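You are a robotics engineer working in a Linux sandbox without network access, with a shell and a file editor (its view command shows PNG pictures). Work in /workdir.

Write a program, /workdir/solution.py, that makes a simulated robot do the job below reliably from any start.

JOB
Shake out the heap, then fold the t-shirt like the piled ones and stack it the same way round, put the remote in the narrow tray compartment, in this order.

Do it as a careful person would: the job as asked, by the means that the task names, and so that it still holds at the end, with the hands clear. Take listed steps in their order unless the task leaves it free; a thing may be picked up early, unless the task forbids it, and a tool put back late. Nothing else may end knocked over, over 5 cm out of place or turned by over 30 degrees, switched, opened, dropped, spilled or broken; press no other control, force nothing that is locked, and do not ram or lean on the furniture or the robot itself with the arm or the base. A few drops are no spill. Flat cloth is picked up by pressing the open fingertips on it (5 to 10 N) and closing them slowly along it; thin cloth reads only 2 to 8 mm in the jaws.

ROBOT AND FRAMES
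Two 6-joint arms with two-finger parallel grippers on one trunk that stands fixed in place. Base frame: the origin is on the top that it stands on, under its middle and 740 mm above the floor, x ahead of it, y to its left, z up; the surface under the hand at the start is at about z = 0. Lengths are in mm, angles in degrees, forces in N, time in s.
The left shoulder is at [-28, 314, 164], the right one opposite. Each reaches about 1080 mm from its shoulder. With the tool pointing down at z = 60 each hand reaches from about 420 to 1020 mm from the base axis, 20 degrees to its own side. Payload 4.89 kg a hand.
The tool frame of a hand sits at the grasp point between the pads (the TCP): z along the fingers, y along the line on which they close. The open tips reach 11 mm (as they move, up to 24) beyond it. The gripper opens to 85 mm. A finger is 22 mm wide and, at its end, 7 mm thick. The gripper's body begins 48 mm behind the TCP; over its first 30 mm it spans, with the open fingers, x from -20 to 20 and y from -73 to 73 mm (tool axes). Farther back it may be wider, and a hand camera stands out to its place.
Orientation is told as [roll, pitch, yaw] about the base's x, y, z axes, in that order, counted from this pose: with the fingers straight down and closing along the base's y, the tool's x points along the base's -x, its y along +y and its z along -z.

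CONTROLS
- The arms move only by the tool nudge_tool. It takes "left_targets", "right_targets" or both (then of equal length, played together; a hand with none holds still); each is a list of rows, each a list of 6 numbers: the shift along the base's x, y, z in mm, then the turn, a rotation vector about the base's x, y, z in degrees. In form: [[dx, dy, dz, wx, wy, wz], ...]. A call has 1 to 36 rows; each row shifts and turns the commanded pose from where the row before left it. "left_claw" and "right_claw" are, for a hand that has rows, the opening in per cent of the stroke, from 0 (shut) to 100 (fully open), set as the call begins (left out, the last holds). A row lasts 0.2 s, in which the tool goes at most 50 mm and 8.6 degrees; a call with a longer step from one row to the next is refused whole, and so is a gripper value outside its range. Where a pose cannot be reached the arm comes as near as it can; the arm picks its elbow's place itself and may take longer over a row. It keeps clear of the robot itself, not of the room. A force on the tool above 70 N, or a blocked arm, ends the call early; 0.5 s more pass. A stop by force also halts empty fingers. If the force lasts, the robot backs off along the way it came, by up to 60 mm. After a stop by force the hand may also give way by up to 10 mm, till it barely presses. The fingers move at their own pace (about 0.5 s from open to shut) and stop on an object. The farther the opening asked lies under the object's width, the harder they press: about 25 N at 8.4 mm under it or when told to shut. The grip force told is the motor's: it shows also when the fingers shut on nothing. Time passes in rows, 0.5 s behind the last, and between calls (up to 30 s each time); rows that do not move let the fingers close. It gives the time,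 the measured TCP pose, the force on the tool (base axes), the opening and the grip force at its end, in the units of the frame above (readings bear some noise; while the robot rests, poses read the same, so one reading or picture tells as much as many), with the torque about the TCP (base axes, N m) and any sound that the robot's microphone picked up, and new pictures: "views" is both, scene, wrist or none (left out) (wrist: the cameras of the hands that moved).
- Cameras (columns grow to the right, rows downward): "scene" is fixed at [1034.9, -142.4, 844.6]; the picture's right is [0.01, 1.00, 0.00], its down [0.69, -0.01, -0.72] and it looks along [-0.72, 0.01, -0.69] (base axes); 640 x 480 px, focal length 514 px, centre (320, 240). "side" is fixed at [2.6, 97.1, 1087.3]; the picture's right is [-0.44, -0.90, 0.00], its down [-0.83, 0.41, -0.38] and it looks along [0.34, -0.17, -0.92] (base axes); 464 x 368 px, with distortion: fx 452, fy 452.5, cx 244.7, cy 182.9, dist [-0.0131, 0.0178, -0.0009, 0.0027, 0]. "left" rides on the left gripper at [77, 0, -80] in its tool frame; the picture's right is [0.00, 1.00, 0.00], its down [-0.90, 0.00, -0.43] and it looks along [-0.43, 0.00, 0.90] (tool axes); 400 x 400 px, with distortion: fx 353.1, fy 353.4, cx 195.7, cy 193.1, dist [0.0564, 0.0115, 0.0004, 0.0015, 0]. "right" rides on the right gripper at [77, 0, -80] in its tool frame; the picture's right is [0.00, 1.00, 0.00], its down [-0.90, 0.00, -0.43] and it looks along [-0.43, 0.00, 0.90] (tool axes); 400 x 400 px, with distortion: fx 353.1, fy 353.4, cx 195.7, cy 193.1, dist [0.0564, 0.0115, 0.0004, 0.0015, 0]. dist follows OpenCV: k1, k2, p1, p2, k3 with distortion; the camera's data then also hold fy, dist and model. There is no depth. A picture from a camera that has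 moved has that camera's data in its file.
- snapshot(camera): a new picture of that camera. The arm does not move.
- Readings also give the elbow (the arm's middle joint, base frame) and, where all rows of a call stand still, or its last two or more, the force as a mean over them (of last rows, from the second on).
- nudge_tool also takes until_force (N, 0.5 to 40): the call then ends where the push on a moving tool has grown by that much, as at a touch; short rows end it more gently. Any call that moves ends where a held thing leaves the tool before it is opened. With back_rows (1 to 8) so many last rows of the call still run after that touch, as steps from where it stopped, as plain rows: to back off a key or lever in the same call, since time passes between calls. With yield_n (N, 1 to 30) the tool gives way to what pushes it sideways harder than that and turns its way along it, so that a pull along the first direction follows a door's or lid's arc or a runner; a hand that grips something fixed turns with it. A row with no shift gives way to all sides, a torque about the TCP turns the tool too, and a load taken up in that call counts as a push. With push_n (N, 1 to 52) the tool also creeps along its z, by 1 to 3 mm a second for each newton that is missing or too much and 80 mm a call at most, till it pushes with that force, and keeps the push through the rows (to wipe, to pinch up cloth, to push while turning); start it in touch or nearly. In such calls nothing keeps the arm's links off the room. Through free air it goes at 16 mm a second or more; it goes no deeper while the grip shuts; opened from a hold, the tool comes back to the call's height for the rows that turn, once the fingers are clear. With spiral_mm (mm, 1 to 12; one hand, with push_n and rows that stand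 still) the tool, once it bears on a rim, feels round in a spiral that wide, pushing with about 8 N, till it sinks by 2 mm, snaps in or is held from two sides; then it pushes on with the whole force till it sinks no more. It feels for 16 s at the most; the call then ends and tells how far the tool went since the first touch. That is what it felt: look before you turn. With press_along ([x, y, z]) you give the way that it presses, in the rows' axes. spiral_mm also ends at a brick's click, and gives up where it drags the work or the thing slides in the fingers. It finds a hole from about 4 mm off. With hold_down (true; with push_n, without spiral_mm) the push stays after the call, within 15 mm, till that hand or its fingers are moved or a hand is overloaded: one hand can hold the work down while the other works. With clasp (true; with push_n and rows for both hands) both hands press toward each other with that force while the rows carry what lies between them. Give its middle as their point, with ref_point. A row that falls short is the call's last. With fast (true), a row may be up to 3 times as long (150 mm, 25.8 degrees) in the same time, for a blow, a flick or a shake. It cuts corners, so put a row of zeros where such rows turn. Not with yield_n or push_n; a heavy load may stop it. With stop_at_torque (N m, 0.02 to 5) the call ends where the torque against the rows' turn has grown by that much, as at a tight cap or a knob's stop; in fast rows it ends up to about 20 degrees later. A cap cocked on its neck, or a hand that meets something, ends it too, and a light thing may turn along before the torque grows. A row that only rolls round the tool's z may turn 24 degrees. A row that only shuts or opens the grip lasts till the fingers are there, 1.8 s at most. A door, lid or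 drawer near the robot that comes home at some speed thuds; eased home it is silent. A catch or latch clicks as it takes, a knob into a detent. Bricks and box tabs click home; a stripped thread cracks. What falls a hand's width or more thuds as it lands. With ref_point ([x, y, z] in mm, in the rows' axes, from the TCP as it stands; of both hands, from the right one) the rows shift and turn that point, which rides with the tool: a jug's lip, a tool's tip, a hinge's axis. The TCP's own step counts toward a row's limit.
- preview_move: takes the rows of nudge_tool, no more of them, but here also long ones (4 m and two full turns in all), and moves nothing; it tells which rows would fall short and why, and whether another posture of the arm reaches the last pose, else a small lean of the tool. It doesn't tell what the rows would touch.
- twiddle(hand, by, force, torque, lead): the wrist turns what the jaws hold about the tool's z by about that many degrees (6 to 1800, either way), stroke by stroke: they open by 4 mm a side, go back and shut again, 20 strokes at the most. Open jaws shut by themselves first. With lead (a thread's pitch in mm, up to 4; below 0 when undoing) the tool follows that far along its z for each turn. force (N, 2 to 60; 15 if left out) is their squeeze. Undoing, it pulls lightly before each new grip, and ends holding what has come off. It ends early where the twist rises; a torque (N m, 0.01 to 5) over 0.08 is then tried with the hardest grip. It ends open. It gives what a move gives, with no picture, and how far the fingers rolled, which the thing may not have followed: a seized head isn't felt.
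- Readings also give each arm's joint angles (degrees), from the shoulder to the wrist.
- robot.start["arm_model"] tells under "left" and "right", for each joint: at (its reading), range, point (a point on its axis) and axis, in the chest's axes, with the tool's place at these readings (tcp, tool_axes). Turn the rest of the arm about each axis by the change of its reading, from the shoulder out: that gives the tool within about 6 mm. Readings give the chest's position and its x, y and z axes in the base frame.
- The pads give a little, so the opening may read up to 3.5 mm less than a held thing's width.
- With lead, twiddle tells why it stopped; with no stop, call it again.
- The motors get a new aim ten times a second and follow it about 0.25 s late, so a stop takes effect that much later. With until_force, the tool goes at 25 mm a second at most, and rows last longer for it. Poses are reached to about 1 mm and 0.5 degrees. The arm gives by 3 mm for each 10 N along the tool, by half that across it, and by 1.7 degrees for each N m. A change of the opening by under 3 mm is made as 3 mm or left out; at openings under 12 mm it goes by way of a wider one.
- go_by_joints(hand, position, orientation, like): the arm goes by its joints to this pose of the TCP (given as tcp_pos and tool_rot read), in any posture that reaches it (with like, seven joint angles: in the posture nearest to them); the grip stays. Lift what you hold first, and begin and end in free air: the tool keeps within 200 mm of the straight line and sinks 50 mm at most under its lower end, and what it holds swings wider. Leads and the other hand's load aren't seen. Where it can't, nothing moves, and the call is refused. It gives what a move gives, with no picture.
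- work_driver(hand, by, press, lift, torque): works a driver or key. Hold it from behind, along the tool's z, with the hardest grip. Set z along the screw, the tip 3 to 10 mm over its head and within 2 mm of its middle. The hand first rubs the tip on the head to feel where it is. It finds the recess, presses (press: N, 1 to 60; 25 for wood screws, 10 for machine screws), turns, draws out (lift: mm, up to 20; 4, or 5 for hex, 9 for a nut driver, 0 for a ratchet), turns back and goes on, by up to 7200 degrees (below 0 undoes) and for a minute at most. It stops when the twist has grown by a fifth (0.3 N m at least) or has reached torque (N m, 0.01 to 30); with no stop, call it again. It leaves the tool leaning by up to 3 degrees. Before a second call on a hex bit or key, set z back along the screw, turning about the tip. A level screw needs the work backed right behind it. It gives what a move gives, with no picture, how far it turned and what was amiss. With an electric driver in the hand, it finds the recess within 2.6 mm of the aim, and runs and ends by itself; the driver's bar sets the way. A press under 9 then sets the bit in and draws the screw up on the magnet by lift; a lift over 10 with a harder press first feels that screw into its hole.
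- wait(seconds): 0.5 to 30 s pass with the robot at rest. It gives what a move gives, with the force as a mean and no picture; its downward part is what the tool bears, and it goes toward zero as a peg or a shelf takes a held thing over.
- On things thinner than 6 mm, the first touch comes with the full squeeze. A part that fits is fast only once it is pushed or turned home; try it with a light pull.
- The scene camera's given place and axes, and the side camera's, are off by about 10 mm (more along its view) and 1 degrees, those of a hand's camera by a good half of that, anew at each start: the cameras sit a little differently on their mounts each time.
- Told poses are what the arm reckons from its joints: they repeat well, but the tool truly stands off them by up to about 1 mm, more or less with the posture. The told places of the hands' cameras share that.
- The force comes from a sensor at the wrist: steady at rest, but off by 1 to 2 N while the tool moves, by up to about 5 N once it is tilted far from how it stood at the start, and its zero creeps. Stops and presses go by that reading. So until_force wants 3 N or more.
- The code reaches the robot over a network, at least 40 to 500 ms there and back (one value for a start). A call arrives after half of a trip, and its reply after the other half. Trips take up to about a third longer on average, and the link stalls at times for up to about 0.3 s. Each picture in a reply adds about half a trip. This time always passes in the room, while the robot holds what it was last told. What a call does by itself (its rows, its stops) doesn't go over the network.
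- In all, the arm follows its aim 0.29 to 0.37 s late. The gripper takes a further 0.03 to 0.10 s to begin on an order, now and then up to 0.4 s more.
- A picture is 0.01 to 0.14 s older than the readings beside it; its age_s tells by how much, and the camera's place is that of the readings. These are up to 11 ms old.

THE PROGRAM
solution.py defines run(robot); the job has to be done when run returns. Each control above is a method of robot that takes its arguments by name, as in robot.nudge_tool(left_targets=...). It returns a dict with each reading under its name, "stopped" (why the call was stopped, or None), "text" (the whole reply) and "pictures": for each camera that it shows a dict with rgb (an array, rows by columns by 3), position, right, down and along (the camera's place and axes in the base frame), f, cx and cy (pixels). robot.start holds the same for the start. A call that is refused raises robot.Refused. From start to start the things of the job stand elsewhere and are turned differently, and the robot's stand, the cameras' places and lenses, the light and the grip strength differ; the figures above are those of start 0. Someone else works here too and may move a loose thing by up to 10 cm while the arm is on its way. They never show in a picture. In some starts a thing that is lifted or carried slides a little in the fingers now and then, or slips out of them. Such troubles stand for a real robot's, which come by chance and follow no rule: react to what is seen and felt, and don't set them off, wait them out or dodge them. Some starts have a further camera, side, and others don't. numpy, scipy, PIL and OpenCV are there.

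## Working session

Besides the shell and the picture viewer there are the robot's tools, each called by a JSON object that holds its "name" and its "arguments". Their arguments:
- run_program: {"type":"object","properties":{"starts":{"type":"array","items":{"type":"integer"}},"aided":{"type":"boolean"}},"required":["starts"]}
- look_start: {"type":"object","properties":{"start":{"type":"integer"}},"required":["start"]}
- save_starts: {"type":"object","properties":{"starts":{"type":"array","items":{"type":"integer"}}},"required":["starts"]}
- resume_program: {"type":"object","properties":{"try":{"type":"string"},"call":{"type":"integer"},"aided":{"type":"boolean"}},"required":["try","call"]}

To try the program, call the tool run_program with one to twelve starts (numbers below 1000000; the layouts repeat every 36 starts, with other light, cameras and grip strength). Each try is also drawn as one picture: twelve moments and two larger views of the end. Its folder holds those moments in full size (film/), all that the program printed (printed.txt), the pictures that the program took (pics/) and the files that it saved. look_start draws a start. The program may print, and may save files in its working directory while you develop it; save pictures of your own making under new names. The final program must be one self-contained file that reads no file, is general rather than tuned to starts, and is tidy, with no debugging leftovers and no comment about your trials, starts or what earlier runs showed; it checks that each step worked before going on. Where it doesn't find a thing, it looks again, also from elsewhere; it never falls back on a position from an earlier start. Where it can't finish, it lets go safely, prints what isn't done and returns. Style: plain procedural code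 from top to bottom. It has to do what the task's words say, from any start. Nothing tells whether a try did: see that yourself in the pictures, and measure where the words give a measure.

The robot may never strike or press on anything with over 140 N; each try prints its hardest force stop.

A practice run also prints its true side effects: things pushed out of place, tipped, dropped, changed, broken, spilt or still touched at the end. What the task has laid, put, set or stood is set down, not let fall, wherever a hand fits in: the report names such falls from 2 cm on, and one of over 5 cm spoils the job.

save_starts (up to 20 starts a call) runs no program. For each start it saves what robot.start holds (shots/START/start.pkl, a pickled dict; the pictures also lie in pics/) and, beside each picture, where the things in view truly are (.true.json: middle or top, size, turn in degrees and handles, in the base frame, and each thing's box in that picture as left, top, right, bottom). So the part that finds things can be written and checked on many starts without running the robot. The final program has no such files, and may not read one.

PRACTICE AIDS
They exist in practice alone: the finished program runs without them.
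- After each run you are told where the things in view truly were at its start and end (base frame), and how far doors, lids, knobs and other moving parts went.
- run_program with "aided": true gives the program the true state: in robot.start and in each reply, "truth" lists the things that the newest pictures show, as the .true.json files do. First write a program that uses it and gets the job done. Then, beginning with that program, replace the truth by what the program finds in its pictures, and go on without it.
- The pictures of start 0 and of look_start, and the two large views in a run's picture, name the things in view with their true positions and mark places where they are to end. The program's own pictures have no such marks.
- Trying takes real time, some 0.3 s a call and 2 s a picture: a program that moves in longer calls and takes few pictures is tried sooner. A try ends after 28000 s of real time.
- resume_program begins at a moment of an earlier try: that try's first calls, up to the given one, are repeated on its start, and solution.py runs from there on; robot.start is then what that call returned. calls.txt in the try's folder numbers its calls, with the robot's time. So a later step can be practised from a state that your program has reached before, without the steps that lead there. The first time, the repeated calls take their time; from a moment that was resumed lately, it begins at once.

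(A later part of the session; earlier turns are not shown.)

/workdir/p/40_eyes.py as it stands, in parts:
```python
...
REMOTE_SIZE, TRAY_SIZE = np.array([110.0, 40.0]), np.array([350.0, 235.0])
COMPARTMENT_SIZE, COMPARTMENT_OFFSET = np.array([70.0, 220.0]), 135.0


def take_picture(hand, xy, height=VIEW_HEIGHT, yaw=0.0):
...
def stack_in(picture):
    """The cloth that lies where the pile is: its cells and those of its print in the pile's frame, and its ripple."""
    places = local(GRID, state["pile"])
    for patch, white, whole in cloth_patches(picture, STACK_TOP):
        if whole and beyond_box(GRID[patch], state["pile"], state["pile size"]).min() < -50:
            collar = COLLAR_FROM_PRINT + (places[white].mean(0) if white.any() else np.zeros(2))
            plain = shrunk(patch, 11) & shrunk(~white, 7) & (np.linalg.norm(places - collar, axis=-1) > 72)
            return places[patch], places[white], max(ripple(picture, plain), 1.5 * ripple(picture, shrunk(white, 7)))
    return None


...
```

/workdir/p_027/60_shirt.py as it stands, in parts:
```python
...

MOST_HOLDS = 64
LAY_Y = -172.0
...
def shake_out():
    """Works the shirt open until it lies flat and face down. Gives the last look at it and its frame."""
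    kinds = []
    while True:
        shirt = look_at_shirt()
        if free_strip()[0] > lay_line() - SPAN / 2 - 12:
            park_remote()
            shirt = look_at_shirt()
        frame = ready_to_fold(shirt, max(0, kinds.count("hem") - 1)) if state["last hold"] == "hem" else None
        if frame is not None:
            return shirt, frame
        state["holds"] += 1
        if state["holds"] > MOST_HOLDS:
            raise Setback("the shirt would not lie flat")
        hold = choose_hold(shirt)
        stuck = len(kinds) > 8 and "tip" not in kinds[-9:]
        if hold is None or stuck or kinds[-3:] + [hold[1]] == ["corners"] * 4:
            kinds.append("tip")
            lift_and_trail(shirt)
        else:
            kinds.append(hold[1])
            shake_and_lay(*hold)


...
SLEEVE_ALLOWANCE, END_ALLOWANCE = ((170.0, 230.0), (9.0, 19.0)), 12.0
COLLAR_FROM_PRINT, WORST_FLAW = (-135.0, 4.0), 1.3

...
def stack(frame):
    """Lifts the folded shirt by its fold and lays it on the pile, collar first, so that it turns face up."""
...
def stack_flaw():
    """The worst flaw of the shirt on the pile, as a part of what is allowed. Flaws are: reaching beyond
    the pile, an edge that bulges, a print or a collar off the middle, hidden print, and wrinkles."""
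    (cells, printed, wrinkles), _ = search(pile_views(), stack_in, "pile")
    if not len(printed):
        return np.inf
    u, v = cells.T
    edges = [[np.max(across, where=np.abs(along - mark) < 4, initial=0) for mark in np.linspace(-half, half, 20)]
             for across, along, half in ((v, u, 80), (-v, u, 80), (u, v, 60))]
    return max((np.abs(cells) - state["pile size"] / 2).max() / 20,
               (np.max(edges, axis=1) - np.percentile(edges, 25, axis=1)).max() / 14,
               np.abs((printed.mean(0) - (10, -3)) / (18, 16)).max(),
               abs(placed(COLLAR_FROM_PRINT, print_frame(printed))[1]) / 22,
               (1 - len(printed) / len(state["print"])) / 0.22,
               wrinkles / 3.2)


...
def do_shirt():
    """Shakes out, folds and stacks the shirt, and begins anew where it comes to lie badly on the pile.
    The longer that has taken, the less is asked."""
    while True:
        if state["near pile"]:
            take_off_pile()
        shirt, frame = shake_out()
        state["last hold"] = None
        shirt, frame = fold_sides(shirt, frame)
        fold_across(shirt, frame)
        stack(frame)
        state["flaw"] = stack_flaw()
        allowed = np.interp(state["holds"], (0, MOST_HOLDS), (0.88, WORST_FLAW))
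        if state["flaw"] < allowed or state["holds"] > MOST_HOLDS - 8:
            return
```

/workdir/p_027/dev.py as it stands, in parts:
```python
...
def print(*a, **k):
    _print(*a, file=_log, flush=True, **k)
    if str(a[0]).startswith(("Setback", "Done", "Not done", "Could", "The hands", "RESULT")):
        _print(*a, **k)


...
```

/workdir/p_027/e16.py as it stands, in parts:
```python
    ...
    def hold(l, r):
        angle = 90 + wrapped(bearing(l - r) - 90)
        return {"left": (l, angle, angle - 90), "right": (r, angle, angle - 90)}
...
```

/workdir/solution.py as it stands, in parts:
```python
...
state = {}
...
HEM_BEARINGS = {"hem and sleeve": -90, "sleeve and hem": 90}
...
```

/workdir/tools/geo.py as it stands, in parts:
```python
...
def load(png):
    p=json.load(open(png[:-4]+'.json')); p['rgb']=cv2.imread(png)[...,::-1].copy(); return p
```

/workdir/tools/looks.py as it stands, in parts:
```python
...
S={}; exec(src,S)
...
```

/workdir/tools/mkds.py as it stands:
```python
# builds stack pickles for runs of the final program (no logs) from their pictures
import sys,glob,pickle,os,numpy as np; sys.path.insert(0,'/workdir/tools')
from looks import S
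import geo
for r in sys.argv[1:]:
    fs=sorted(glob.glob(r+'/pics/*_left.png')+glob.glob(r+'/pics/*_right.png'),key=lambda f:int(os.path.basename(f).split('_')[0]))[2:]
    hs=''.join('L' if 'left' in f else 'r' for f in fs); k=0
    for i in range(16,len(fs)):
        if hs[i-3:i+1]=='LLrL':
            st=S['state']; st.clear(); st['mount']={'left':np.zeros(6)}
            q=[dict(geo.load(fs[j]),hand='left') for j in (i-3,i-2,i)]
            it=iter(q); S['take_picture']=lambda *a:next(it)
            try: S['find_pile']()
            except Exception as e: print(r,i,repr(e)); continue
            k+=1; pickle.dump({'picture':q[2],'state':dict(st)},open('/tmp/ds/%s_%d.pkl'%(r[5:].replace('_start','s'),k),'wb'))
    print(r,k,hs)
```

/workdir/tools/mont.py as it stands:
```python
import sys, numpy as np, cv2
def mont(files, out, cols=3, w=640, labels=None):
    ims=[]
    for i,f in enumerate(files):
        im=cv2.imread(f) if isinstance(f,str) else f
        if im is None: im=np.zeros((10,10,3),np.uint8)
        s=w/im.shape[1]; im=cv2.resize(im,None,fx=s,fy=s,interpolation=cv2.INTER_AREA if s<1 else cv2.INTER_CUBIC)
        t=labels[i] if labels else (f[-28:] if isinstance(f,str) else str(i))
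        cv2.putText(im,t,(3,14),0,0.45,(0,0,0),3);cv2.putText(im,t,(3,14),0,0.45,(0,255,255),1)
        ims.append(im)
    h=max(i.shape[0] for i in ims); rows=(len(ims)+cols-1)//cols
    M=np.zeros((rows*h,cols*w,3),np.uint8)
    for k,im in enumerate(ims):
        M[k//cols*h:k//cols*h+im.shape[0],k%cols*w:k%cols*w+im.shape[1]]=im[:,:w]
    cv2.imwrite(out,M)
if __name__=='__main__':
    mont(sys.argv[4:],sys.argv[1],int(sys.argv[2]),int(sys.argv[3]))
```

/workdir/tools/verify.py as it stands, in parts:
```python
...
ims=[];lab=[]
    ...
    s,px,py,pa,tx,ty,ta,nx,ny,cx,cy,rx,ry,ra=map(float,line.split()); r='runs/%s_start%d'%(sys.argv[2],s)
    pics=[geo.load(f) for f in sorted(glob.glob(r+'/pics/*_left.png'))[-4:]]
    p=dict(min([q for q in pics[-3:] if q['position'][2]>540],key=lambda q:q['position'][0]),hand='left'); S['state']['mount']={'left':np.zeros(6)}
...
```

```bash
cd /workdir && python - <<'EOF'
def sub(f,a,b):
    s=open(f).read(); assert s.count(a)==1,(f,a); open(f,'w').write(s.replace(a,b))
f='p/60_shirt.py'
sub(f,'wrinkles / 3.2)','wrinkles / 8)')
sub(f,'MOST_HOLDS = 64','MOST_HOLDS = 72')
sub(f,'allowed = np.interp(state["holds"], (0, MOST_HOLDS), (0.88, WORST_FLAW))','allowed = np.interp(state["holds"] / MOST_HOLDS, (0, 0.5, 1), (0.88, 0.96, WORST_FLAW))')
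sub(f,'''        stuck = len(kinds) > 8 and "tip" not in kinds[-9:]
''','''        nearly_done = hold is not None and hold[1] == "hem" and state["last hold"] in HEM_BEARINGS
        stuck = len(kinds) > 8 and "tip" not in kinds[-9:] and not nearly_done
''')
sub(f,'COLLAR_FROM_PRINT, WORST_FLAW = (-135.0, 4.0), 1.3','WORST_FLAW = 1.3')
sub('p/40_eyes.py','COMPARTMENT_SIZE, COMPARTMENT_OFFSET = np.array([70.0, 220.0]), 135.0\n','COMPARTMENT_SIZE, COMPARTMENT_OFFSET = np.array([70.0, 220.0]), 135.0\nCOLLAR_FROM_PRINT = np.array([-135.0, 4.0])\n')
sub('p/40_eyes.py','''            collar = COLLAR_FROM_PRINT + (places[white].mean(0) if white.any() else np.zeros(2))
''','''            collar = COLLAR_FROM_PRINT + (places[white].mean(0) if white.any() else 0)
''')
EOF
./mk.sh final; diff solution_027.py solution.py; python -m pyflakes solution.py 2>/dev/null; awk 'length>120' solution.py | wc -l
cat > /tmp/t.py <<'EOF'
import sys,glob,pickle,numpy as np,cv2; sys.path.insert(0,'/workdir/tools')
from looks import S
st=S['state']
for f in sorted(glob.glob('/tmp/ds/*.pkl')):
    d=pickle.load(open(f,'rb')); st.clear(); st.update(d['state']); p=d['picture']; S['take_picture']=lambda *a:p
    print(f[8:-4].ljust(11),'%.2f'%S['stack_flaw']())
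EOF
python /tmp/t.py | sort -k2,2n | paste - - - - - -; timeout 400 python tools/mock2.py 0 2>&1 | tail
```

```text
480a481
> COLLAR_FROM_PRINT = np.array([-135.0, 4.0])
575c576,578
<     """By how many per cent the brightness of the stack ripples over the cells marked plain."""
---
>     """By how many per cent the brightness of the stack ripples where the cells marked plain are roughest."""
>     if not plain.any():
>         return 0.0
579c582
<     return 100 * np.std(fine - coarse)
---
>     return 100 * np.percentile(np.abs(fine - coarse), 99)
587,588c590,592
<             plain = shrunk(patch, 11) & shrunk(~white, 7) & (np.linalg.norm(places + (120, 0), axis=-1) > 75)
<             return places[patch], places[white], ripple(picture, plain)
---
>             collar = COLLAR_FROM_PRINT + (places[white].mean(0) if white.any() else 0)
>             plain = shrunk(patch, 11) & shrunk(~white, 7) & (np.linalg.norm(places - collar, axis=-1) > 72)
>             return places[patch], places[white], max(ripple(picture, plain), 1.5 * ripple(picture, shrunk(white, 7)))
904c908
< MOST_HOLDS = 64
---
> MOST_HOLDS = 72
1022c1026,1027
<         stuck = len(kinds) > 8 and "tip" not in kinds[-9:]
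---
>         nearly_done = hold is not None and hold[1] == "hem" and state["last hold"] in HEM_BEARINGS
>         stuck = len(kinds) > 8 and "tip" not in kinds[-9:] and not nearly_done
1036c1041
< COLLAR_FROM_PRINT, WORST_FLAW = (-135.0, 4.0), 1.3
---
> WORST_FLAW = 1.3
1194c1199
<                wrinkles / 3.2)
---
>                wrinkles / 8)
1224c1229
<         allowed = np.interp(state["holds"], (0, MOST_HOLDS), (0.88, WORST_FLAW))
---
>         allowed = np.interp(state["holds"] / MOST_HOLDS, (0, 0.5, 1), (0.88, 0.96, WORST_FLAW))
0
025s99_2    0.54	026s81_1    0.61	027s97_1    0.61	027s94_1    0.64	023s43_2    0.65	026s78_1    0.65
025s104_1   0.67	026s89_1    0.69	026s93_3    0.69	026s90_1    0.70	025s103_1   0.74	027s102_1   0.74
026s92_1    0.76	023s61_2    0.77	026s91_1    0.80	027s101_1   0.81	025s105_1   0.82	025s75_1    0.82
023s49_1    0.83	023s37_2    0.84	027s98_1    0.86	026s86_2    0.88	027s85_1    0.88	023s67_2    0.89
027s107_1   0.89	026s80_1    0.90	026s83_1    0.91	027s107_2   0.91	027s76_1    0.91	026s87_1    0.94
023s40_1    0.98	023s60_1    0.98	026s93_1    0.98	027s106_1   0.98	025s72_1    0.99	025s74_1    0.99
026s84_1    1.00	026s93_2    1.00	025s77_1    1.01	025s82_1    1.02	027s88_3    1.09	027s95_1    1.10
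023s52_1    1.11	027s88_1    1.12	023s67_1    1.15	025s96_1    1.17	023s46_2    1.19	023s46_1    1.20
025s79_1    1.21	027s88_2    1.22	027s100_1   1.25	023s69_1    1.27	026s86_1    1.27	027s100_2   1.31
023s37_1    1.33	025s73_1    1.33	023s43_1    1.44	023s63_1    1.51	023s68_1    1.51	025s99_1    1.59
023s61_1    2.30					
  !! call 102 {'left table': (17, array([ 190., -108.,   23.]))}
  !! call 103 {'left table': (17, array([ 190., -108.,   23.]))}
flaw 1.502396805024837
Done.
```

{"name": "run_program", "arguments": {"starts": [108,109,110,113,115,117,119,122,125,127,129,132], "aided": false}}

```text
start 108: the program ran to its end; ended at 372 s after 157 calls; force stops 0; side effects: none; picture: runs/028_start108/film.png
truly, at the start (base frame, mm): teal t-shirt middle [351.0, -204.0, 32.0], its own corners (two of the hem, then the upper outer ends) [[436.0, -189.0, 2.0], [359.0, -209.0, 1.0], [303.0, -106.0, 1.0], [408.0, -278.0, 1.0]], the middle of its top edge [261.0, -177.0, 2.0], 20% lying open; remote middle [447.0, -530.0, 13.0], turned 69.0 degrees; narrow tray compartment top [474.0, 258.0, 4.0], turned 87.0 degrees; shop rag middle [717.0, -972.0, 221.0], its own corners [[606.0, -858.0, 221.0], [601.0, -1076.0, 221.0], [821.0, -1082.0, 221.0], [826.0, -864.0, 221.0]], 100% lying open
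truly, at the end (base frame, mm): teal t-shirt middle [317.0, 270.0, 61.0], its own corners (two of the hem, then the upper outer ends) [[231.0, 220.0, 47.0], [267.0, 300.0, 47.0], [240.0, 313.0, 47.0], [268.0, 295.0, 51.0]], the middle of its top edge [191.0, 270.0, 46.0], 27% lying open; remote middle [473.0, 258.0, 17.0], turned 87.0 degrees; narrow tray compartment top [474.0, 258.0, 4.0], turned 87.0 degrees; folded t-shirt middle [305.0, 270.0, 35.0], turned 88.0 degrees; show tray middle [339.0, 265.0, 12.0], turned 87.0 degrees; folded t-shirt middle [298.0, 271.0, 14.0], turned 86.0 degrees
Done.

start 109: the program ran to its end; ended at 1745 s after 705 calls; force stops 0; side effects: none; picture: runs/028_start109/film.png
truly, at the start (base frame, mm): teal t-shirt middle [353.0, -186.0, 32.0], its own corners (two of the hem, then the upper outer ends) [[268.0, -201.0, 2.0], [345.0, -182.0, 1.0], [401.0, -284.0, 1.0], [296.0, -112.0, 1.0]], the middle of its top edge [443.0, -213.0, 2.0], 20% lying open; remote middle [473.0, -537.0, 13.0], turned 67.0 degrees; narrow tray compartment top [462.0, 220.0, 4.0], turned 93.0 degrees; shop rag middle [717.0, -972.0, 221.0], its own corners [[606.0, -858.0, 221.0], [601.0, -1076.0, 221.0], [821.0, -1082.0, 221.0], [826.0, -864.0, 221.0]], 100% lying open; folded t-shirt middle [293.0, 213.0, 35.0], turned 94.0 degrees; show tray middle [328.0, 212.0, 12.0], turned 93.0 degrees; folded t-shirt middle [283.0, 208.0, 14.0], turned 92.0 degrees
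truly, at the end (base frame, mm): teal t-shirt middle [311.0, 215.0, 64.0], its own corners (two of the hem, then the upper outer ends) [[247.0, 174.0, 49.0], [228.0, 245.0, 56.0], [264.0, 259.0, 73.0], [248.0, 222.0, 58.0]], the middle of its top edge [190.0, 220.0, 47.0], 27% lying open; remote middle [463.0, 218.0, 17.0], turned 93.0 degrees; narrow tray compartment top [462.0, 219.0, 4.0], turned 93.0 degrees; folded t-shirt middle [293.0, 212.0, 35.0], turned 94.0 degrees; show tray middle [328.0, 212.0, 12.0], turned 93.0 degrees; folded t-shirt middle [283.0, 208.0, 14.0], turned 92.0 degrees
Done.

start 110: the program ran to its end; ended at 525 s after 229 calls; force stops 0; side effects: none; picture: runs/028_start110/film.png
truly, at the start (base frame, mm): teal t-shirt middle [353.0, -186.0, 32.0], its own corners (two of the hem, then the upper outer ends) [[268.0, -201.0, 2.0], [345.0, -182.0, 1.0], [401.0, -284.0, 1.0], [296.0, -112.0, 1.0]], the middle of its top edge [443.0, -213.0, 2.0], 20% lying open; remote middle [469.0, -542.0, 13.0], turned 83.0 degrees; narrow tray compartment top [451.0, 226.0, 4.0], turned 76.0 degrees; shop rag middle [717.0, -972.0, 221.0], its own corners [[606.0, -858.0, 221.0], [601.0, -1076.0, 221.0], [821.0, -1082.0, 221.0], [826.0, -864.0, 221.0]], 100% lying open
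truly, at the end (base frame, mm): teal t-shirt middle [298.0, 261.0, 62.0], its own corners (two of the hem, then the upper outer ends) [[254.0, 241.0, 52.0], [260.0, 321.0, 52.0], [229.0, 266.0, 64.0], [230.0, 231.0, 47.0]], the middle of its top edge [180.0, 283.0, 48.0], 27% lying open; remote middle [452.0, 226.0, 17.0], turned 76.0 degrees; narrow tray compartment top [451.0, 226.0, 4.0], turned 76.0 degrees; folded t-shirt middle [287.0, 269.0, 35.0], turned 77.0 degrees; show tray middle [320.0, 258.0, 12.0], turned 76.0 degrees; folded t-shirt middle [280.0, 272.0, 14.0], turned 75.0 degrees
Done.

start 113: the program ran to its end; ended at 3589 s after 1464 calls; force stops 0; side effects: none; picture: runs/028_start113/film.png
truly, at the start (base frame, mm): teal t-shirt middle [353.0, -186.0, 32.0], its own corners (two of the hem, then the upper outer ends) [[268.0, -201.0, 2.0], [345.0, -182.0, 1.0], [401.0, -284.0, 1.0], [296.0, -112.0, 1.0]], the middle of its top edge [443.0, -213.0, 2.0], 20% lying open; remote middle [462.0, -492.0, 13.0], turned 126.0 degrees; narrow tray compartment top [483.0, 208.0, 4.0], turned 88.0 degrees; shop rag middle [717.0, -972.0, 221.0], its own corners [[606.0, -858.0, 221.0], [601.0, -1076.0, 221.0], [821.0, -1082.0, 221.0], [826.0, -864.0, 221.0]], 100% lying open; folded t-shirt middle [314.0, 215.0, 35.0], turned 89.0 degrees; show tray middle [348.0, 212.0, 12.0], turned 88.0 degrees
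truly, at the end (base frame, mm): teal t-shirt middle [327.0, 216.0, 61.0], its own corners (two of the hem, then the upper outer ends) [[289.0, 171.0, 71.0], [282.0, 281.0, 57.0], [261.0, 250.0, 49.0], [268.0, 193.0, 50.0]], the middle of its top edge [199.0, 219.0, 47.0], 29% lying open; remote middle [486.0, 236.0, 17.0], turned 87.0 degrees; narrow tray compartment top [483.0, 208.0, 4.0], turned 88.0 degrees; folded t-shirt middle [314.0, 215.0, 35.0], turned 89.0 degrees; show tray middle [348.0, 211.0, 12.0], turned 88.0 degrees; folded t-shirt middle [306.0, 215.0, 14.0], turned 88.0 degrees
Setback in folding and stacking the shirt: the folded shirt has not the size of those on the pile
Setback in folding and stacking the shirt: the second side did not fold where it should
Setback in folding and stacking the shirt: the folded shirt has not the size of those on the pile
Setback in folding and stacking the shirt: the folded shirt has not the size of those on the pile
Setback in putting the remote in the tray: the arms have no room for a move
Not done: laying the shirt neatly on the pile

start 115: the program ran to its end; ended at 458 s after 201 calls; force stops 0; side effects: none; picture: runs/028_start115/film.png
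truly, at the start (base frame, mm): teal t-shirt middle [353.0, -186.0, 32.0], its own corners (two of the hem, then the upper outer ends) [[268.0, -201.0, 2.0], [345.0, -182.0, 1.0], [401.0, -284.0, 1.0], [296.0, -112.0, 1.0]], the middle of its top edge [443.0, -213.0, 2.0], 20% lying open; remote middle [439.0, -484.0, 13.0], turned 94.0 degrees; narrow tray compartment top [461.0, 243.0, 4.0], turned 99.0 degrees
truly, at the end (base frame, mm): teal t-shirt middle [304.0, 224.0, 63.0], its own corners (two of the hem, then the upper outer ends) [[257.0, 159.0, 48.0], [236.0, 253.0, 48.0], [236.0, 284.0, 56.0], [255.0, 223.0, 49.0]], the middle of its top edge [177.0, 197.0, 43.0], 30% lying open; remote middle [462.0, 244.0, 17.0], turned 99.0 degrees; narrow tray compartment top [461.0, 243.0, 4.0], turned 99.0 degrees; folded t-shirt middle [294.0, 220.0, 35.0], turned 99.0 degrees; show tray middle [328.0, 222.0, 12.0], turned 99.0 degrees; folded t-shirt middle [284.0, 210.0, 14.0], turned 98.0 degrees
Done.

start 117: the program ran to its end; ended at 1839 s after 790 calls; force stops 0; side effects: none; picture: runs/028_start117/film.png
truly, at the start (base frame, mm): teal t-shirt middle [355.0, -209.0, 32.0], its own corners (two of the hem, then the upper outer ends) [[345.0, -252.0, 1.0], [326.0, -203.0, 2.0], [343.0, -96.0, 1.0], [409.0, -247.0, 1.0]], the middle of its top edge [357.0, -174.0, 43.0], 19% lying open; remote middle [444.0, -527.0, 13.0], turned 77.0 degrees; narrow tray compartment top [480.0, 271.0, 4.0], turned 86.0 degrees
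truly, at the end (base frame, mm): teal t-shirt middle [328.0, 282.0, 64.0], its own corners (two of the hem, then the upper outer ends) [[247.0, 213.0, 49.0], [251.0, 313.0, 54.0], [273.0, 301.0, 66.0], [268.0, 239.0, 59.0]], the middle of its top edge [212.0, 294.0, 47.0], 25% lying open; remote middle [479.0, 270.0, 17.0], turned 86.0 degrees; narrow tray compartment top [480.0, 271.0, 4.0], turned 86.0 degrees; folded t-shirt middle [311.0, 285.0, 35.0], turned 87.0 degrees; show tray middle [345.0, 280.0, 12.0], turned 86.0 degrees; folded t-shirt middle [304.0, 287.0, 14.0], turned 85.0 degrees
Done.

start 119: the program ran to its end; ended at 2017 s after 753 calls; force stops 1, the hardest at 70 N; side effects: none; picture: runs/028_start119/film.png
truly, at the start (base frame, mm): teal t-shirt middle [355.0, -209.0, 32.0], its own corners (two of the hem, then the upper outer ends) [[345.0, -252.0, 1.0], [326.0, -203.0, 2.0], [343.0, -96.0, 1.0], [409.0, -247.0, 1.0]], the middle of its top edge [357.0, -174.0, 43.0], 19% lying open; remote middle [487.0, -522.0, 13.0], turned 105.0 degrees; narrow tray compartment top [473.0, 258.0, 4.0], turned 101.0 degrees; shop rag middle [717.0, -972.0, 221.0], its own corners [[606.0, -858.0, 221.0], [601.0, -1076.0, 221.0], [821.0, -1082.0, 221.0], [826.0, -864.0, 221.0]], 100% lying open; folded t-shirt middle [306.0, 230.0, 35.0], turned 101.0 degrees; show tray middle [340.0, 233.0, 12.0], turned 101.0 degrees; folded t-shirt middle [298.0, 220.0, 14.0], turned 100.0 degrees
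truly, at the end (base frame, mm): teal t-shirt middle [326.0, 233.0, 61.0], its own corners (two of the hem, then the upper outer ends) [[270.0, 167.0, 47.0], [251.0, 280.0, 49.0], [251.0, 224.0, 47.0], [273.0, 185.0, 55.0]], the middle of its top edge [199.0, 199.0, 47.0], 29% lying open; remote middle [473.0, 259.0, 17.0], turned 101.0 degrees; narrow tray compartment top [473.0, 258.0, 4.0], turned 101.0 degrees; folded t-shirt middle [307.0, 230.0, 35.0], turned 101.0 degrees; show tray middle [341.0, 233.0, 12.0], turned 101.0 degrees; folded t-shirt middle [298.0, 220.0, 14.0], turned 100.0 degrees
Setback in folding and stacking the shirt: a move fell short: out of reach
Setback in folding and stacking the shirt: the second side did not fold where it should
Done.

start 122: the program ran to its end; ended at 402 s after 174 calls; force stops 0; side effects: remote was let fall 3 cm into its place; picture: runs/028_start122/film.png
truly, at the start (base frame, mm): teal t-shirt middle [351.0, -204.0, 32.0], its own corners (two of the hem, then the upper outer ends) [[436.0, -189.0, 2.0], [359.0, -209.0, 1.0], [303.0, -106.0, 1.0], [408.0, -278.0, 1.0]], the middle of its top edge [261.0, -177.0, 2.0], 20% lying open; remote middle [440.0, -481.0, 13.0], turned 119.0 degrees; narrow tray compartment top [490.0, 256.0, 4.0], turned 87.0 degrees; folded t-shirt middle [321.0, 267.0, 35.0], turned 88.0 degrees; show tray middle [355.0, 263.0, 12.0], turned 87.0 degrees; folded t-shirt middle [313.0, 268.0, 14.0], turned 86.0 degrees
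truly, at the end (base frame, mm): teal t-shirt middle [340.0, 269.0, 62.0], its own corners (two of the hem, then the upper outer ends) [[272.0, 230.0, 47.0], [292.0, 305.0, 48.0], [269.0, 311.0, 47.0], [290.0, 305.0, 50.0]], the middle of its top edge [211.0, 273.0, 47.0], 28% lying open; remote middle [485.0, 222.0, 17.0], turned 88.0 degrees; narrow tray compartment top [490.0, 256.0, 4.0], turned 87.0 degrees; folded t-shirt middle [321.0, 267.0, 35.0], turned 88.0 degrees; show tray middle [355.0, 263.0, 12.0], turned 87.0 degrees; folded t-shirt middle [313.0, 268.0, 14.0], turned 86.0 degrees
Setback in putting the remote in the tray: the remote slipped out of the hand
Done.

start 125: the program ran to its end; ended at 367 s after 159 calls; force stops 0; side effects: none; picture: runs/028_start125/film.png
truly, at the start (base frame, mm): teal t-shirt middle [351.0, -204.0, 32.0], its own corners (two of the hem, then the upper outer ends) [[436.0, -189.0, 2.0], [359.0, -209.0, 1.0], [303.0, -106.0, 1.0], [408.0, -278.0, 1.0]], the middle of its top edge [261.0, -177.0, 2.0], 20% lying open; remote middle [429.0, -492.0, 13.0], turned 114.0 degrees; narrow tray compartment top [462.0, 254.0, 4.0], turned 99.0 degrees; folded t-shirt middle [295.0, 229.0, 35.0], turned 100.0 degrees; show tray middle [329.0, 231.0, 12.0], turned 99.0 degrees; folded t-shirt middle [286.0, 219.0, 14.0], turned 99.0 degrees
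truly, at the end (base frame, mm): teal t-shirt middle [313.0, 235.0, 61.0], its own corners (two of the hem, then the upper outer ends) [[263.0, 188.0, 49.0], [244.0, 261.0, 56.0], [228.0, 273.0, 47.0], [289.0, 235.0, 51.0]], the middle of its top edge [192.0, 207.0, 47.0], 29% lying open; remote middle [465.0, 254.0, 17.0], turned 100.0 degrees; narrow tray compartment top [463.0, 254.0, 4.0], turned 99.0 degrees; folded t-shirt middle [295.0, 229.0, 35.0], turned 100.0 degrees; show tray middle [330.0, 232.0, 12.0], turned 99.0 degrees; folded t-shirt middle [286.0, 219.0, 14.0], turned 99.0 degrees
Done.

start 127: the program ran to its end; ended at 1780 s after 655 calls; force stops 0; side effects: none; picture: runs/028_start127/film.png
truly, at the start (base frame, mm): teal t-shirt middle [349.0, -181.0, 32.0], its own corners (two of the hem, then the upper outer ends) [[359.0, -138.0, 1.0], [378.0, -187.0, 2.0], [361.0, -294.0, 1.0], [295.0, -143.0, 1.0]], the middle of its top edge [347.0, -216.0, 43.0], 19% lying open; remote middle [463.0, -543.0, 13.0], turned 114.0 degrees; narrow tray compartment top [458.0, 211.0, 4.0], turned 83.0 degrees; shop rag middle [717.0, -972.0, 221.0], its own corners [[606.0, -858.0, 221.0], [601.0, -1076.0, 221.0], [821.0, -1082.0, 221.0], [826.0, -864.0, 221.0]], 100% lying open
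truly, at the end (base frame, mm): teal t-shirt middle [306.0, 232.0, 61.0], its own corners (two of the hem, then the upper outer ends) [[220.0, 189.0, 48.0], [248.0, 278.0, 48.0], [239.0, 270.0, 47.0], [265.0, 251.0, 49.0]], the middle of its top edge [182.0, 233.0, 47.0], 29% lying open; remote middle [458.0, 213.0, 17.0], turned 83.0 degrees; narrow tray compartment top [458.0, 211.0, 4.0], turned 83.0 degrees; folded t-shirt middle [291.0, 234.0, 35.0], turned 84.0 degrees; show tray middle [324.0, 227.0, 12.0], turned 83.0 degrees; folded t-shirt middle [283.0, 238.0, 14.0], turned 82.0 degrees
Done.

start 129: the program ran to its end; ended at 907 s after 375 calls; force stops 0; side effects: none; picture: runs/028_start129/film.png
truly, at the start (base frame, mm): teal t-shirt middle [351.0, -204.0, 32.0], its own corners (two of the hem, then the upper outer ends) [[436.0, -189.0, 2.0], [359.0, -209.0, 1.0], [303.0, -106.0, 1.0], [408.0, -278.0, 1.0]], the middle of its top edge [261.0, -177.0, 2.0], 20% lying open; remote middle [495.0, -462.0, 13.0], turned 73.0 degrees; narrow tray compartment top [496.0, 242.0, 4.0], turned 90.0 degrees; show tray middle [361.0, 243.0, 12.0], turned 90.0 degrees; folded t-shirt middle [327.0, 245.0, 35.0], turned 90.0 degrees; folded t-shirt middle [319.0, 244.0, 14.0], turned 89.0 degrees
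truly, at the end (base frame, mm): teal t-shirt middle [347.0, 246.0, 64.0], its own corners (two of the hem, then the upper outer ends) [[280.0, 187.0, 47.0], [293.0, 270.0, 51.0], [272.0, 279.0, 47.0], [318.0, 287.0, 61.0]], the middle of its top edge [221.0, 247.0, 47.0], 26% lying open; remote middle [496.0, 241.0, 17.0], turned 90.0 degrees; narrow tray compartment top [496.0, 242.0, 4.0], turned 90.0 degrees; folded t-shirt middle [327.0, 245.0, 35.0], turned 90.0 degrees; show tray middle [361.0, 242.0, 12.0], turned 90.0 degrees; folded t-shirt middle [319.0, 244.0, 14.0], turned 89.0 degrees
Setback in putting the remote in the tray: a move fell short: stopped in row 7 (right hand): the held thing left the tool; the commanded pose is now the measured one
Done.

start 132: the program ran to its end; ended at 818 s after 325 calls; force stops 0; side effects: none; picture: runs/028_start132/film.png
truly, at the start (base frame, mm): teal t-shirt middle [353.0, -186.0, 32.0], its own corners (two of the hem, then the upper outer ends) [[268.0, -201.0, 2.0], [345.0, -182.0, 1.0], [401.0, -284.0, 1.0], [296.0, -112.0, 1.0]], the middle of its top edge [443.0, -213.0, 2.0], 20% lying open; remote middle [433.0, -506.0, 13.0], turned 67.0 degrees; narrow tray compartment top [459.0, 224.0, 4.0], turned 92.0 degrees; show tray middle [324.0, 220.0, 12.0], turned 92.0 degrees
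truly, at the end (base frame, mm): teal t-shirt middle [310.0, 223.0, 63.0], its own corners (two of the hem, then the upper outer ends) [[245.0, 163.0, 47.0], [246.0, 269.0, 49.0], [232.0, 286.0, 47.0], [268.0, 228.0, 50.0]], the middle of its top edge [185.0, 221.0, 48.0], 28% lying open; remote middle [464.0, 223.0, 17.0], turned 92.0 degrees; narrow tray compartment top [461.0, 224.0, 4.0], turned 92.0 degrees; folded t-shirt middle [291.0, 221.0, 35.0], turned 93.0 degrees; show tray middle [326.0, 220.0, 12.0], turned 92.0 degrees; folded t-shirt middle [281.0, 217.0, 14.0], turned 91.0 degrees
Done.
```

```bash
cd /workdir && cp solution.py solution_028.py && cat > /tmp/t028.txt <<'EOF'
108 305 270 88 339 265 87 191 270 474 258 473 258 87
109 293 212 94 328 212 93 190 220 462 219 463 218 93
110 287 269 77 320 258 76 180 283 451 226 452 226 76
113 314 215 89 348 211 88 199 219 483 208 486 236 87
115 294 220 99 328 222 99 177 197 461 243 462 244 99
117 311 285 87 345 280 86 212 294 480 271 479 270 86
119 307 230 101 341 233 101 199 199 473 258 473 259 101
122 321 267 88 355 263 87 211 273 490 256 485 222 88
125 295 229 100 330 232 99 192 207 463 254 465 254 100
127 291 234 84 324 227 83 182 233 458 211 458 213 83
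129 327 245 90 361 242 90 221 247 496 242 496 241 90
132 291 221 93 326 220 92 185 221 461 224 464 223 92
EOF
python tools/verify.py /tmp/v.png 028 /tmp/t028.txt
```

```text
 108 size(median edges) 229 x 170  extent 239 x 177 | edges vs pile [  0   0  -6 -12] | out of own edge [7 3 6 1] | true neck [-114   -4] | remote off [-1  0] turn 0.0
 109 size(median edges) 221 x 173  extent 239 x 178 | edges vs pile [-16   8  -6 -10] | out of own edge [16  1  2  3] | true neck [-102   15] | remote off [ 1 -1] turn 0.0
 110 size(median edges) 231 x 181  extent 243 x 192 | edges vs pile [-4  6  0 -8] | out of own edge [10  2  9  2] | true neck [-107  -10] | remote off [1 0] turn 0.0
 113 size(median edges) 208 x 175  extent 215 x 178 | edges vs pile [-24   4 -10  -4] | out of own edge [6 1 2 1] | true neck [-115    2] | remote off [ 2 28] turn -1.0
 115 size(median edges) 238 x 192  extent 246 x 201 | edges vs pile [4 6 2 2] | out of own edge [6 2 3 6] | true neck [-119   -4] | remote off [1 1] turn 0.0
 117 size(median edges) 220 x 172  extent 232 x 178 | edges vs pile [-12   4  -8  -8] | out of own edge [11  1  2  4] | true neck [-99   4] | remote off [-1 -1] turn 0.0
 119 size(median edges) 232 x 183  extent 243 x 190 | edges vs pile [-4  6 -2 -4] | out of own edge [10  1  2  5] | true neck [-112  -10] | remote off [0 1] turn 0.0
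 122 size(median edges) 235 x 181  extent 246 x 190 | edges vs pile [-4 10 -1 -7] | out of own edge [10  1  2  6] | true neck [-110    2] | remote off [ -3 -34] turn 1.0
 125 size(median edges) 218 x 183  extent 235 x 192 | edges vs pile [-18   8  -8   2] | out of own edge [14  2  3  6] | true neck [-105   -4] | remote off [2 0] turn 1.0
 127 size(median edges) 224 x 182  extent 238 x 195 | edges vs pile [-12   7   2  -9] | out of own edge [12  2  7  6] | true neck [-108  -12] | remote off [0 2] turn 0.0
 129 size(median edges) 223 x 171  extent 235 x 175 | edges vs pile [-15  10  -4 -14] | out of own edge [8 4 3 1] | true neck [-106    2] | remote off [ 0 -1] turn 0.0
 132 size(median edges) 228 x 188  extent 241 x 192 | edges vs pile [-11  10   0  -2] | out of own edge [12  1  2  2] | true neck [-106    6] | remote off [ 3 -1] turn 0.0
```

View /tmp/v.png

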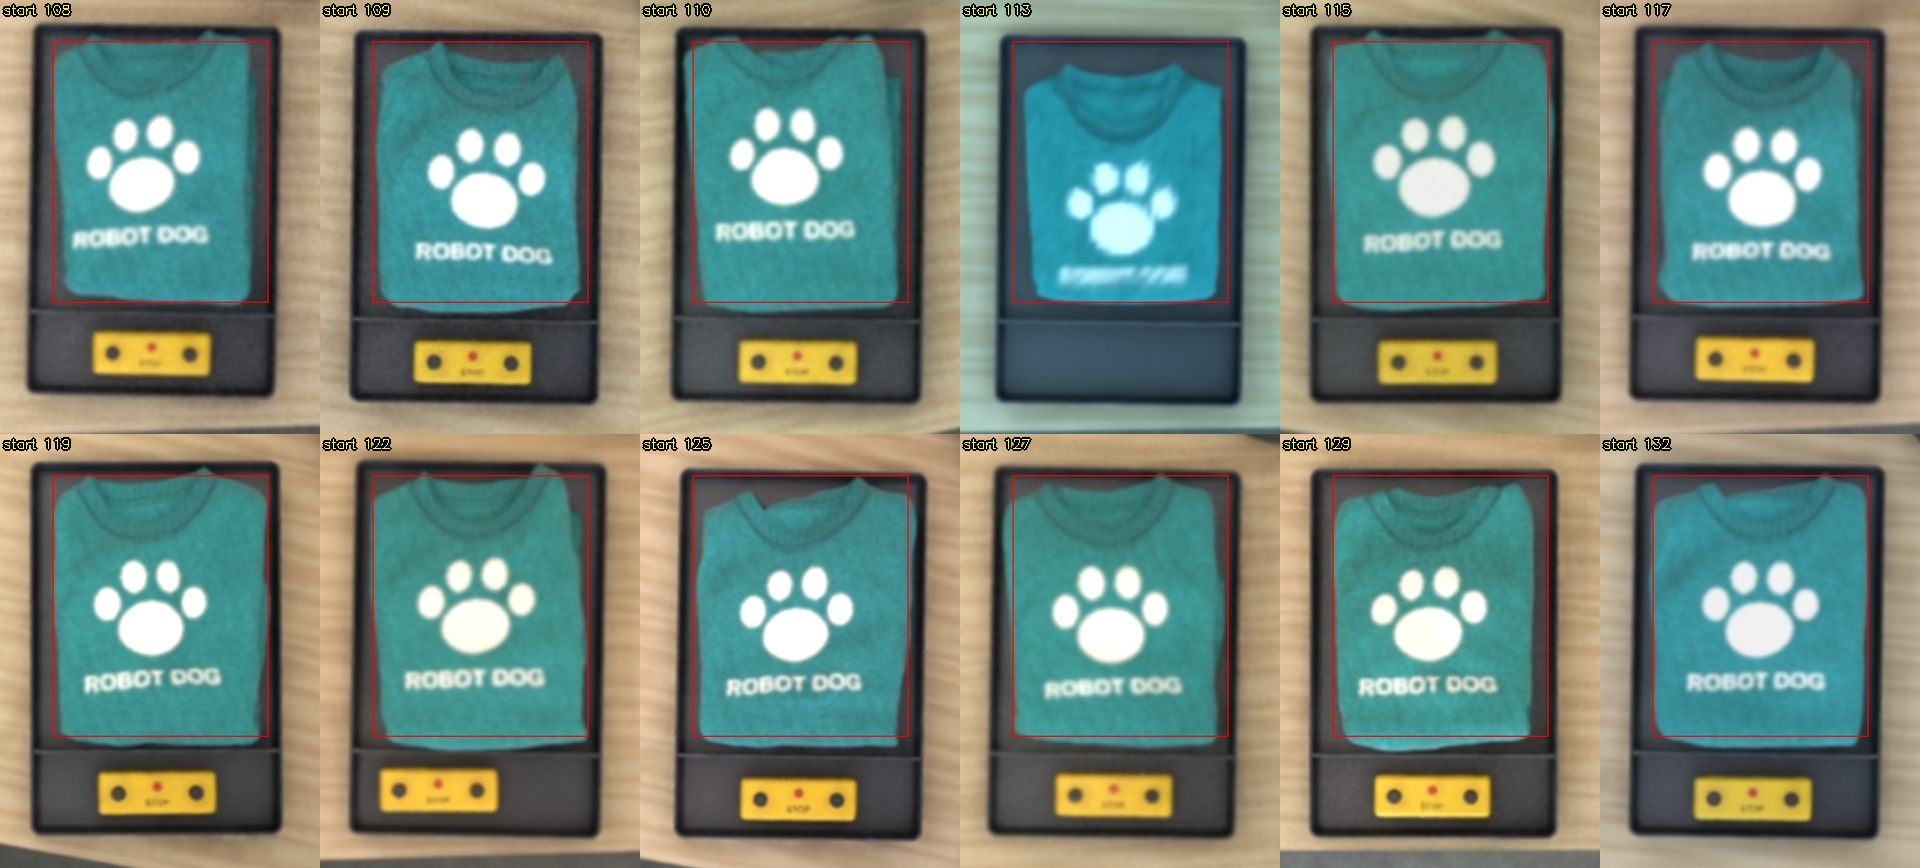

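```bash
cd /workdir && sed -i "s#sorted(glob.glob(r+'/pics/\*_left.png'))#sorted(glob.glob(r+'/pics/*_left.png'),key=lambda f:int(f.split('/')[-1].split('_')[0]))#" tools/verify.py && grep '^113' /tmp/t028.txt > /tmp/t113.txt && python tools/verify.py /tmp/v.png 028 /tmp/t113.txt; python tools/mkds.py runs/028_*; cat > /tmp/t.py <<'EOF'
import sys,glob,pickle,numpy as np,cv2; sys.path.insert(0,'/workdir/tools')
from looks import S
from mont import mont
st=S['state']; ims=[];lab=[]
for f in sorted(glob.glob('/tmp/ds/028*.pkl')):
    d=pickle.load(open(f,'rb')); st.clear(); st.update(d['state']); p=d['picture']; S['take_picture']=lambda *a:p
    try:
        cells,pr,wr=S['stack_in'](p); fl=S['stack_flaw'](); fr=S['print_frame'](pr); u,v=cells.T
    except Exception as e: print(f,repr(e)); continue
    edges=[[np.max(a,where=np.abs(b-m)<4,initial=0) for m in np.linspace(-h,h,20)] for a,b,h in ((v,u,80),(-v,u,80),(u,v,60))]
    print(f[8:-4].ljust(11),'%.2f'%fl,'pile',np.round(st['pile']),np.round(st['pile size']),'over %d'%(np.abs(cells)-st['pile size']/2).max(),'bulge',np.round(np.max(edges,1)-np.percentile(edges,25,axis=1)),'print',np.round(fr),len(pr),len(st['print']),'ripple %.1f'%wr)
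    g=np.stack(np.meshgrid(np.arange(-140,140,1.),np.arange(-125,125,1.),indexing='ij'),-1)
    col=np.nan_to_num(S['colours_at'](p,S['placed'](g,st['pile']),58)); ims.append(np.clip(col*150/np.median(col[70:230,70:210,1]),0,255).astype(np.uint8)[...,::-1].copy()); lab.append('%s %.2f'%(f[8:-4],fl))
mont(ims,'/tmp/a.png',8,250,lab)
EOF
python /tmp/t.py; grep -n -i -E "stop|force" runs/028_start119/calls.txt | head; head -5 runs/028_start119/calls.txt
```

```text
 113 size(median edges) 246 x 184  extent 248 x 201 | edges vs pile [ 0 18 -8  2] | out of own edge [ 1  1 14  3] | true neck [-115    2] | remote off [ 2 28] turn -1.0
runs/028_start108 1 LLLLLLLrrrrrrrrrLLrrrrrrrLLrLLrrLLL
runs/028_start109 3 LLLLLLLrrrrrrrrrLLrrrrrrrrrrrrLLrLLrrrrrrrrrrrrrrLLrLLrrrrrrrrrrrrrrrrrLLrLLrrLLL
runs/028_start110 1 LLLLLLLrrrrrrrrrLLrrrrrrrrrrrrLLrLLrrLLL
runs/028_start113 5 LLLLLLLrrrrrrrrrLLrrrrrrrLLrrrrrrrrrrrrrrrrrrrLLrLLrrrrrrrrrLLrrrrrrrrrrrrrLLrrrrrrrrrrrrrrrrrrrrrrrrrrLLrLLrrrrrrrLLrLLrrrrrrrLLrLLrrrrrrrrrrLLrLLrrLrrLLLLLL
runs/028_start115 1 LLLLLLLrrrrrrrrrLLrrrrrrrrrrLLrLLrrLLL
runs/028_start117 3 LLLLLLLrrrrrrrrrLLrrrrrrrrLLrLLrrrrrrrrrrrrrrrrrrrLLrLLrrrrrrrrrrrrrrrrrrrrrrLLrLLrrLrrLLL
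runs/028_start119 3 LLLLLLLrrrrrrrrrLLrrrrrrrrLLrLLrrrrrrrrrrrrrrrrrrrrrrrLLrLLrrrrrrrrrrrrrrrrrLLrLLrrLLL
runs/028_start122 1 LLLLLLLrrrrrrrrrLLrrrrrrrLLrLLrrLLLLLL
runs/028_start125 1 LLLLLLLrrrrrrrrrLLrrrrrrrLLrLLrrLLL
runs/028_start127 3 LLLLLLLrrrrrrrrrLLrrrrrrrrrrrrrrrrrrrrLLrLLrrrrrrrrrrLLrLLrrrrrrrrrLLrLLrrLLL
runs/028_start129 2 LLLLLLLrrrrrrrrrLLrrrrrrrrrrrrLLrLLrrrrrrrrrrrrLLrLLrrLrrLLL
runs/028_start132 2 LLLLLLLrrrrrrrrrLLrrrrrrrrrrLLrLLrrrrrrrrrLLrLLrrLLL
028s108_1   0.63 pile [315. 272.  -2.] [222. 182.] over 9 bulge [3. 8. 7.] print [ 10. -13.   2.] 1434 1413 ripple 3.7
028s109_1   1.03 pile [300. 212.   4.] [222. 184.] over 19 bulge [ 4. 10.  7.] print [ 4. -0. -3.] 1325 1342 ripple 8.2
028s109_2   1.24 pile [300. 213.   4.] [223. 184.] over 14 bulge [4. 9. 5.] print [ 13. -15.   7.] 1430 1335 ripple 7.8
028s109_3   0.83 pile [300. 213.   5.] [222. 183.] over 10 bulge [2. 3. 4.] print [16.  5. -4.] 1450 1333 ripple 5.6
028s110_1   0.77 pile [284. 263. -12.] [226. 186.] over 11 bulge [ 5. 11.  2.] print [  1. -13.   0.] 1472 1328 ripple 4.2
028s113_1   4.10 pile [306. 217.   0.] [228. 190.] over 82 bulge [4. 4. 4.] print [ -6. -13.   5.] 830 547 ripple 27.6
028s113_2   4.67 pile [306. 217.   0.] [228. 190.] over 82 bulge [4. 4. 2.] print [-18. -13.  -2.] 704 526 ripple 37.4
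028s113_3   4.10 pile [306. 217.   0.] [228. 190.] over 82 bulge [6. 4. 2.] print [-7.  7. -5.] 767 557 ripple 25.4
028s113_4   3.16 pile [306. 216.   0.] [228. 188.] over 16 bulge [4. 4. 8.] print [-9. -4.  5.] 773 621 ripple 25.3
028s113_5   4.13 pile [306. 217.   0.] [228. 190.] over 82 bulge [4. 4. 4.] print [-10.  -8.   0.] 803 803 ripple 33.1
028s115_1   0.81 pile [289. 219.  10.] [229. 187.] over 12 bulge [11.  4.  2.] print [ 9. -6.  0.] 1576 1412 ripple 3.5
028s117_1   2.00 pile [321. 287.  -2.] [226. 185.] over 26 bulge [ 2. 28.  3.] print [-0.  3.  1.] 1526 1469 ripple 11.4
028s117_2   0.98 pile [321. 287.  -2.] [226. 185.] over 13 bulge [ 2. 14.  2.] print [13. -6. -2.] 1529 1463 ripple 4.4
028s117_3   0.51 pile [321. 287.  -3.] [225. 185.] over 4 bulge [2. 3. 2.] print [17.  1.  0.] 1533 1469 ripple 4.1
028s119_1   0.93 pile [313. 228.  13.] [223. 183.] over 11 bulge [13.  2.  3.] print [ 4.  0. -2.] 1372 1435 ripple 3.2
028s119_2   1.86 pile [313. 228.  13.] [223. 183.] over 13 bulge [ 4. 14.  2.] print [ 24. -22.   5.] 1467 1429 ripple 14.9
028s119_3   0.63 pile [313. 229.  14.] [223. 182.] over 12 bulge [7. 3. 2.] print [ 16. -10.   0.] 1392 1427 ripple 4.3
028s122_1   0.65 pile [325. 271.  -2.] [223. 182.] over 13 bulge [6. 7. 3.] print [14. -5.  0.] 1448 1532 ripple 4.3
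028s125_1   0.72 pile [298. 221.  11.] [220. 181.] over 10 bulge [10.  5.  2.] print [14. -7.  1.] 1335 1422 ripple 4.8
028s127_1   1.08 pile [294. 226.  -6.] [221. 182.] over 12 bulge [15.  5.  5.] print [20. -1.  3.] 1418 1438 ripple 5.4
028s127_2   1.02 pile [294. 226.  -6.] [220. 182.] over 4 bulge [6. 4. 2.] print [28. -4.  0.] 1404 1449 ripple 7.3
028s127_3   0.78 pile [295. 226.  -6.] [221. 182.] over 10 bulge [ 8. 11.  5.] print [17. -5.  0.] 1458 1440 ripple 3.9
028s129_1   0.89 pile [329. 246.   0.] [218. 180.] over 16 bulge [ 4. 12.  6.] print [ 10. -12.   3.] 1359 1434 ripple 5.2
028s129_2   0.70 pile [329. 246.   0.] [218. 180.] over 14 bulge [4. 4. 8.] print [17. -7.  0.] 1353 1435 ripple 5.4
028s132_1   1.08 pile [288. 228.   4.] [223. 184.] over 13 bulge [4. 7. 5.] print [22. -5. -4.] 1410 1317 ripple 8.7
028s132_2   0.69 pile [288. 228.   4.] [223. 184.] over 11 bulge [4. 3. 3.] print [14. -2. -2.] 1429 1325 ripple 5.5
1 3.0 s nudge_tool
2 4.2 s nudge_tool
3 8.4 s nudge_tool
4 9.7 s nudge_tool
5 13.9 s nudge_tool
```

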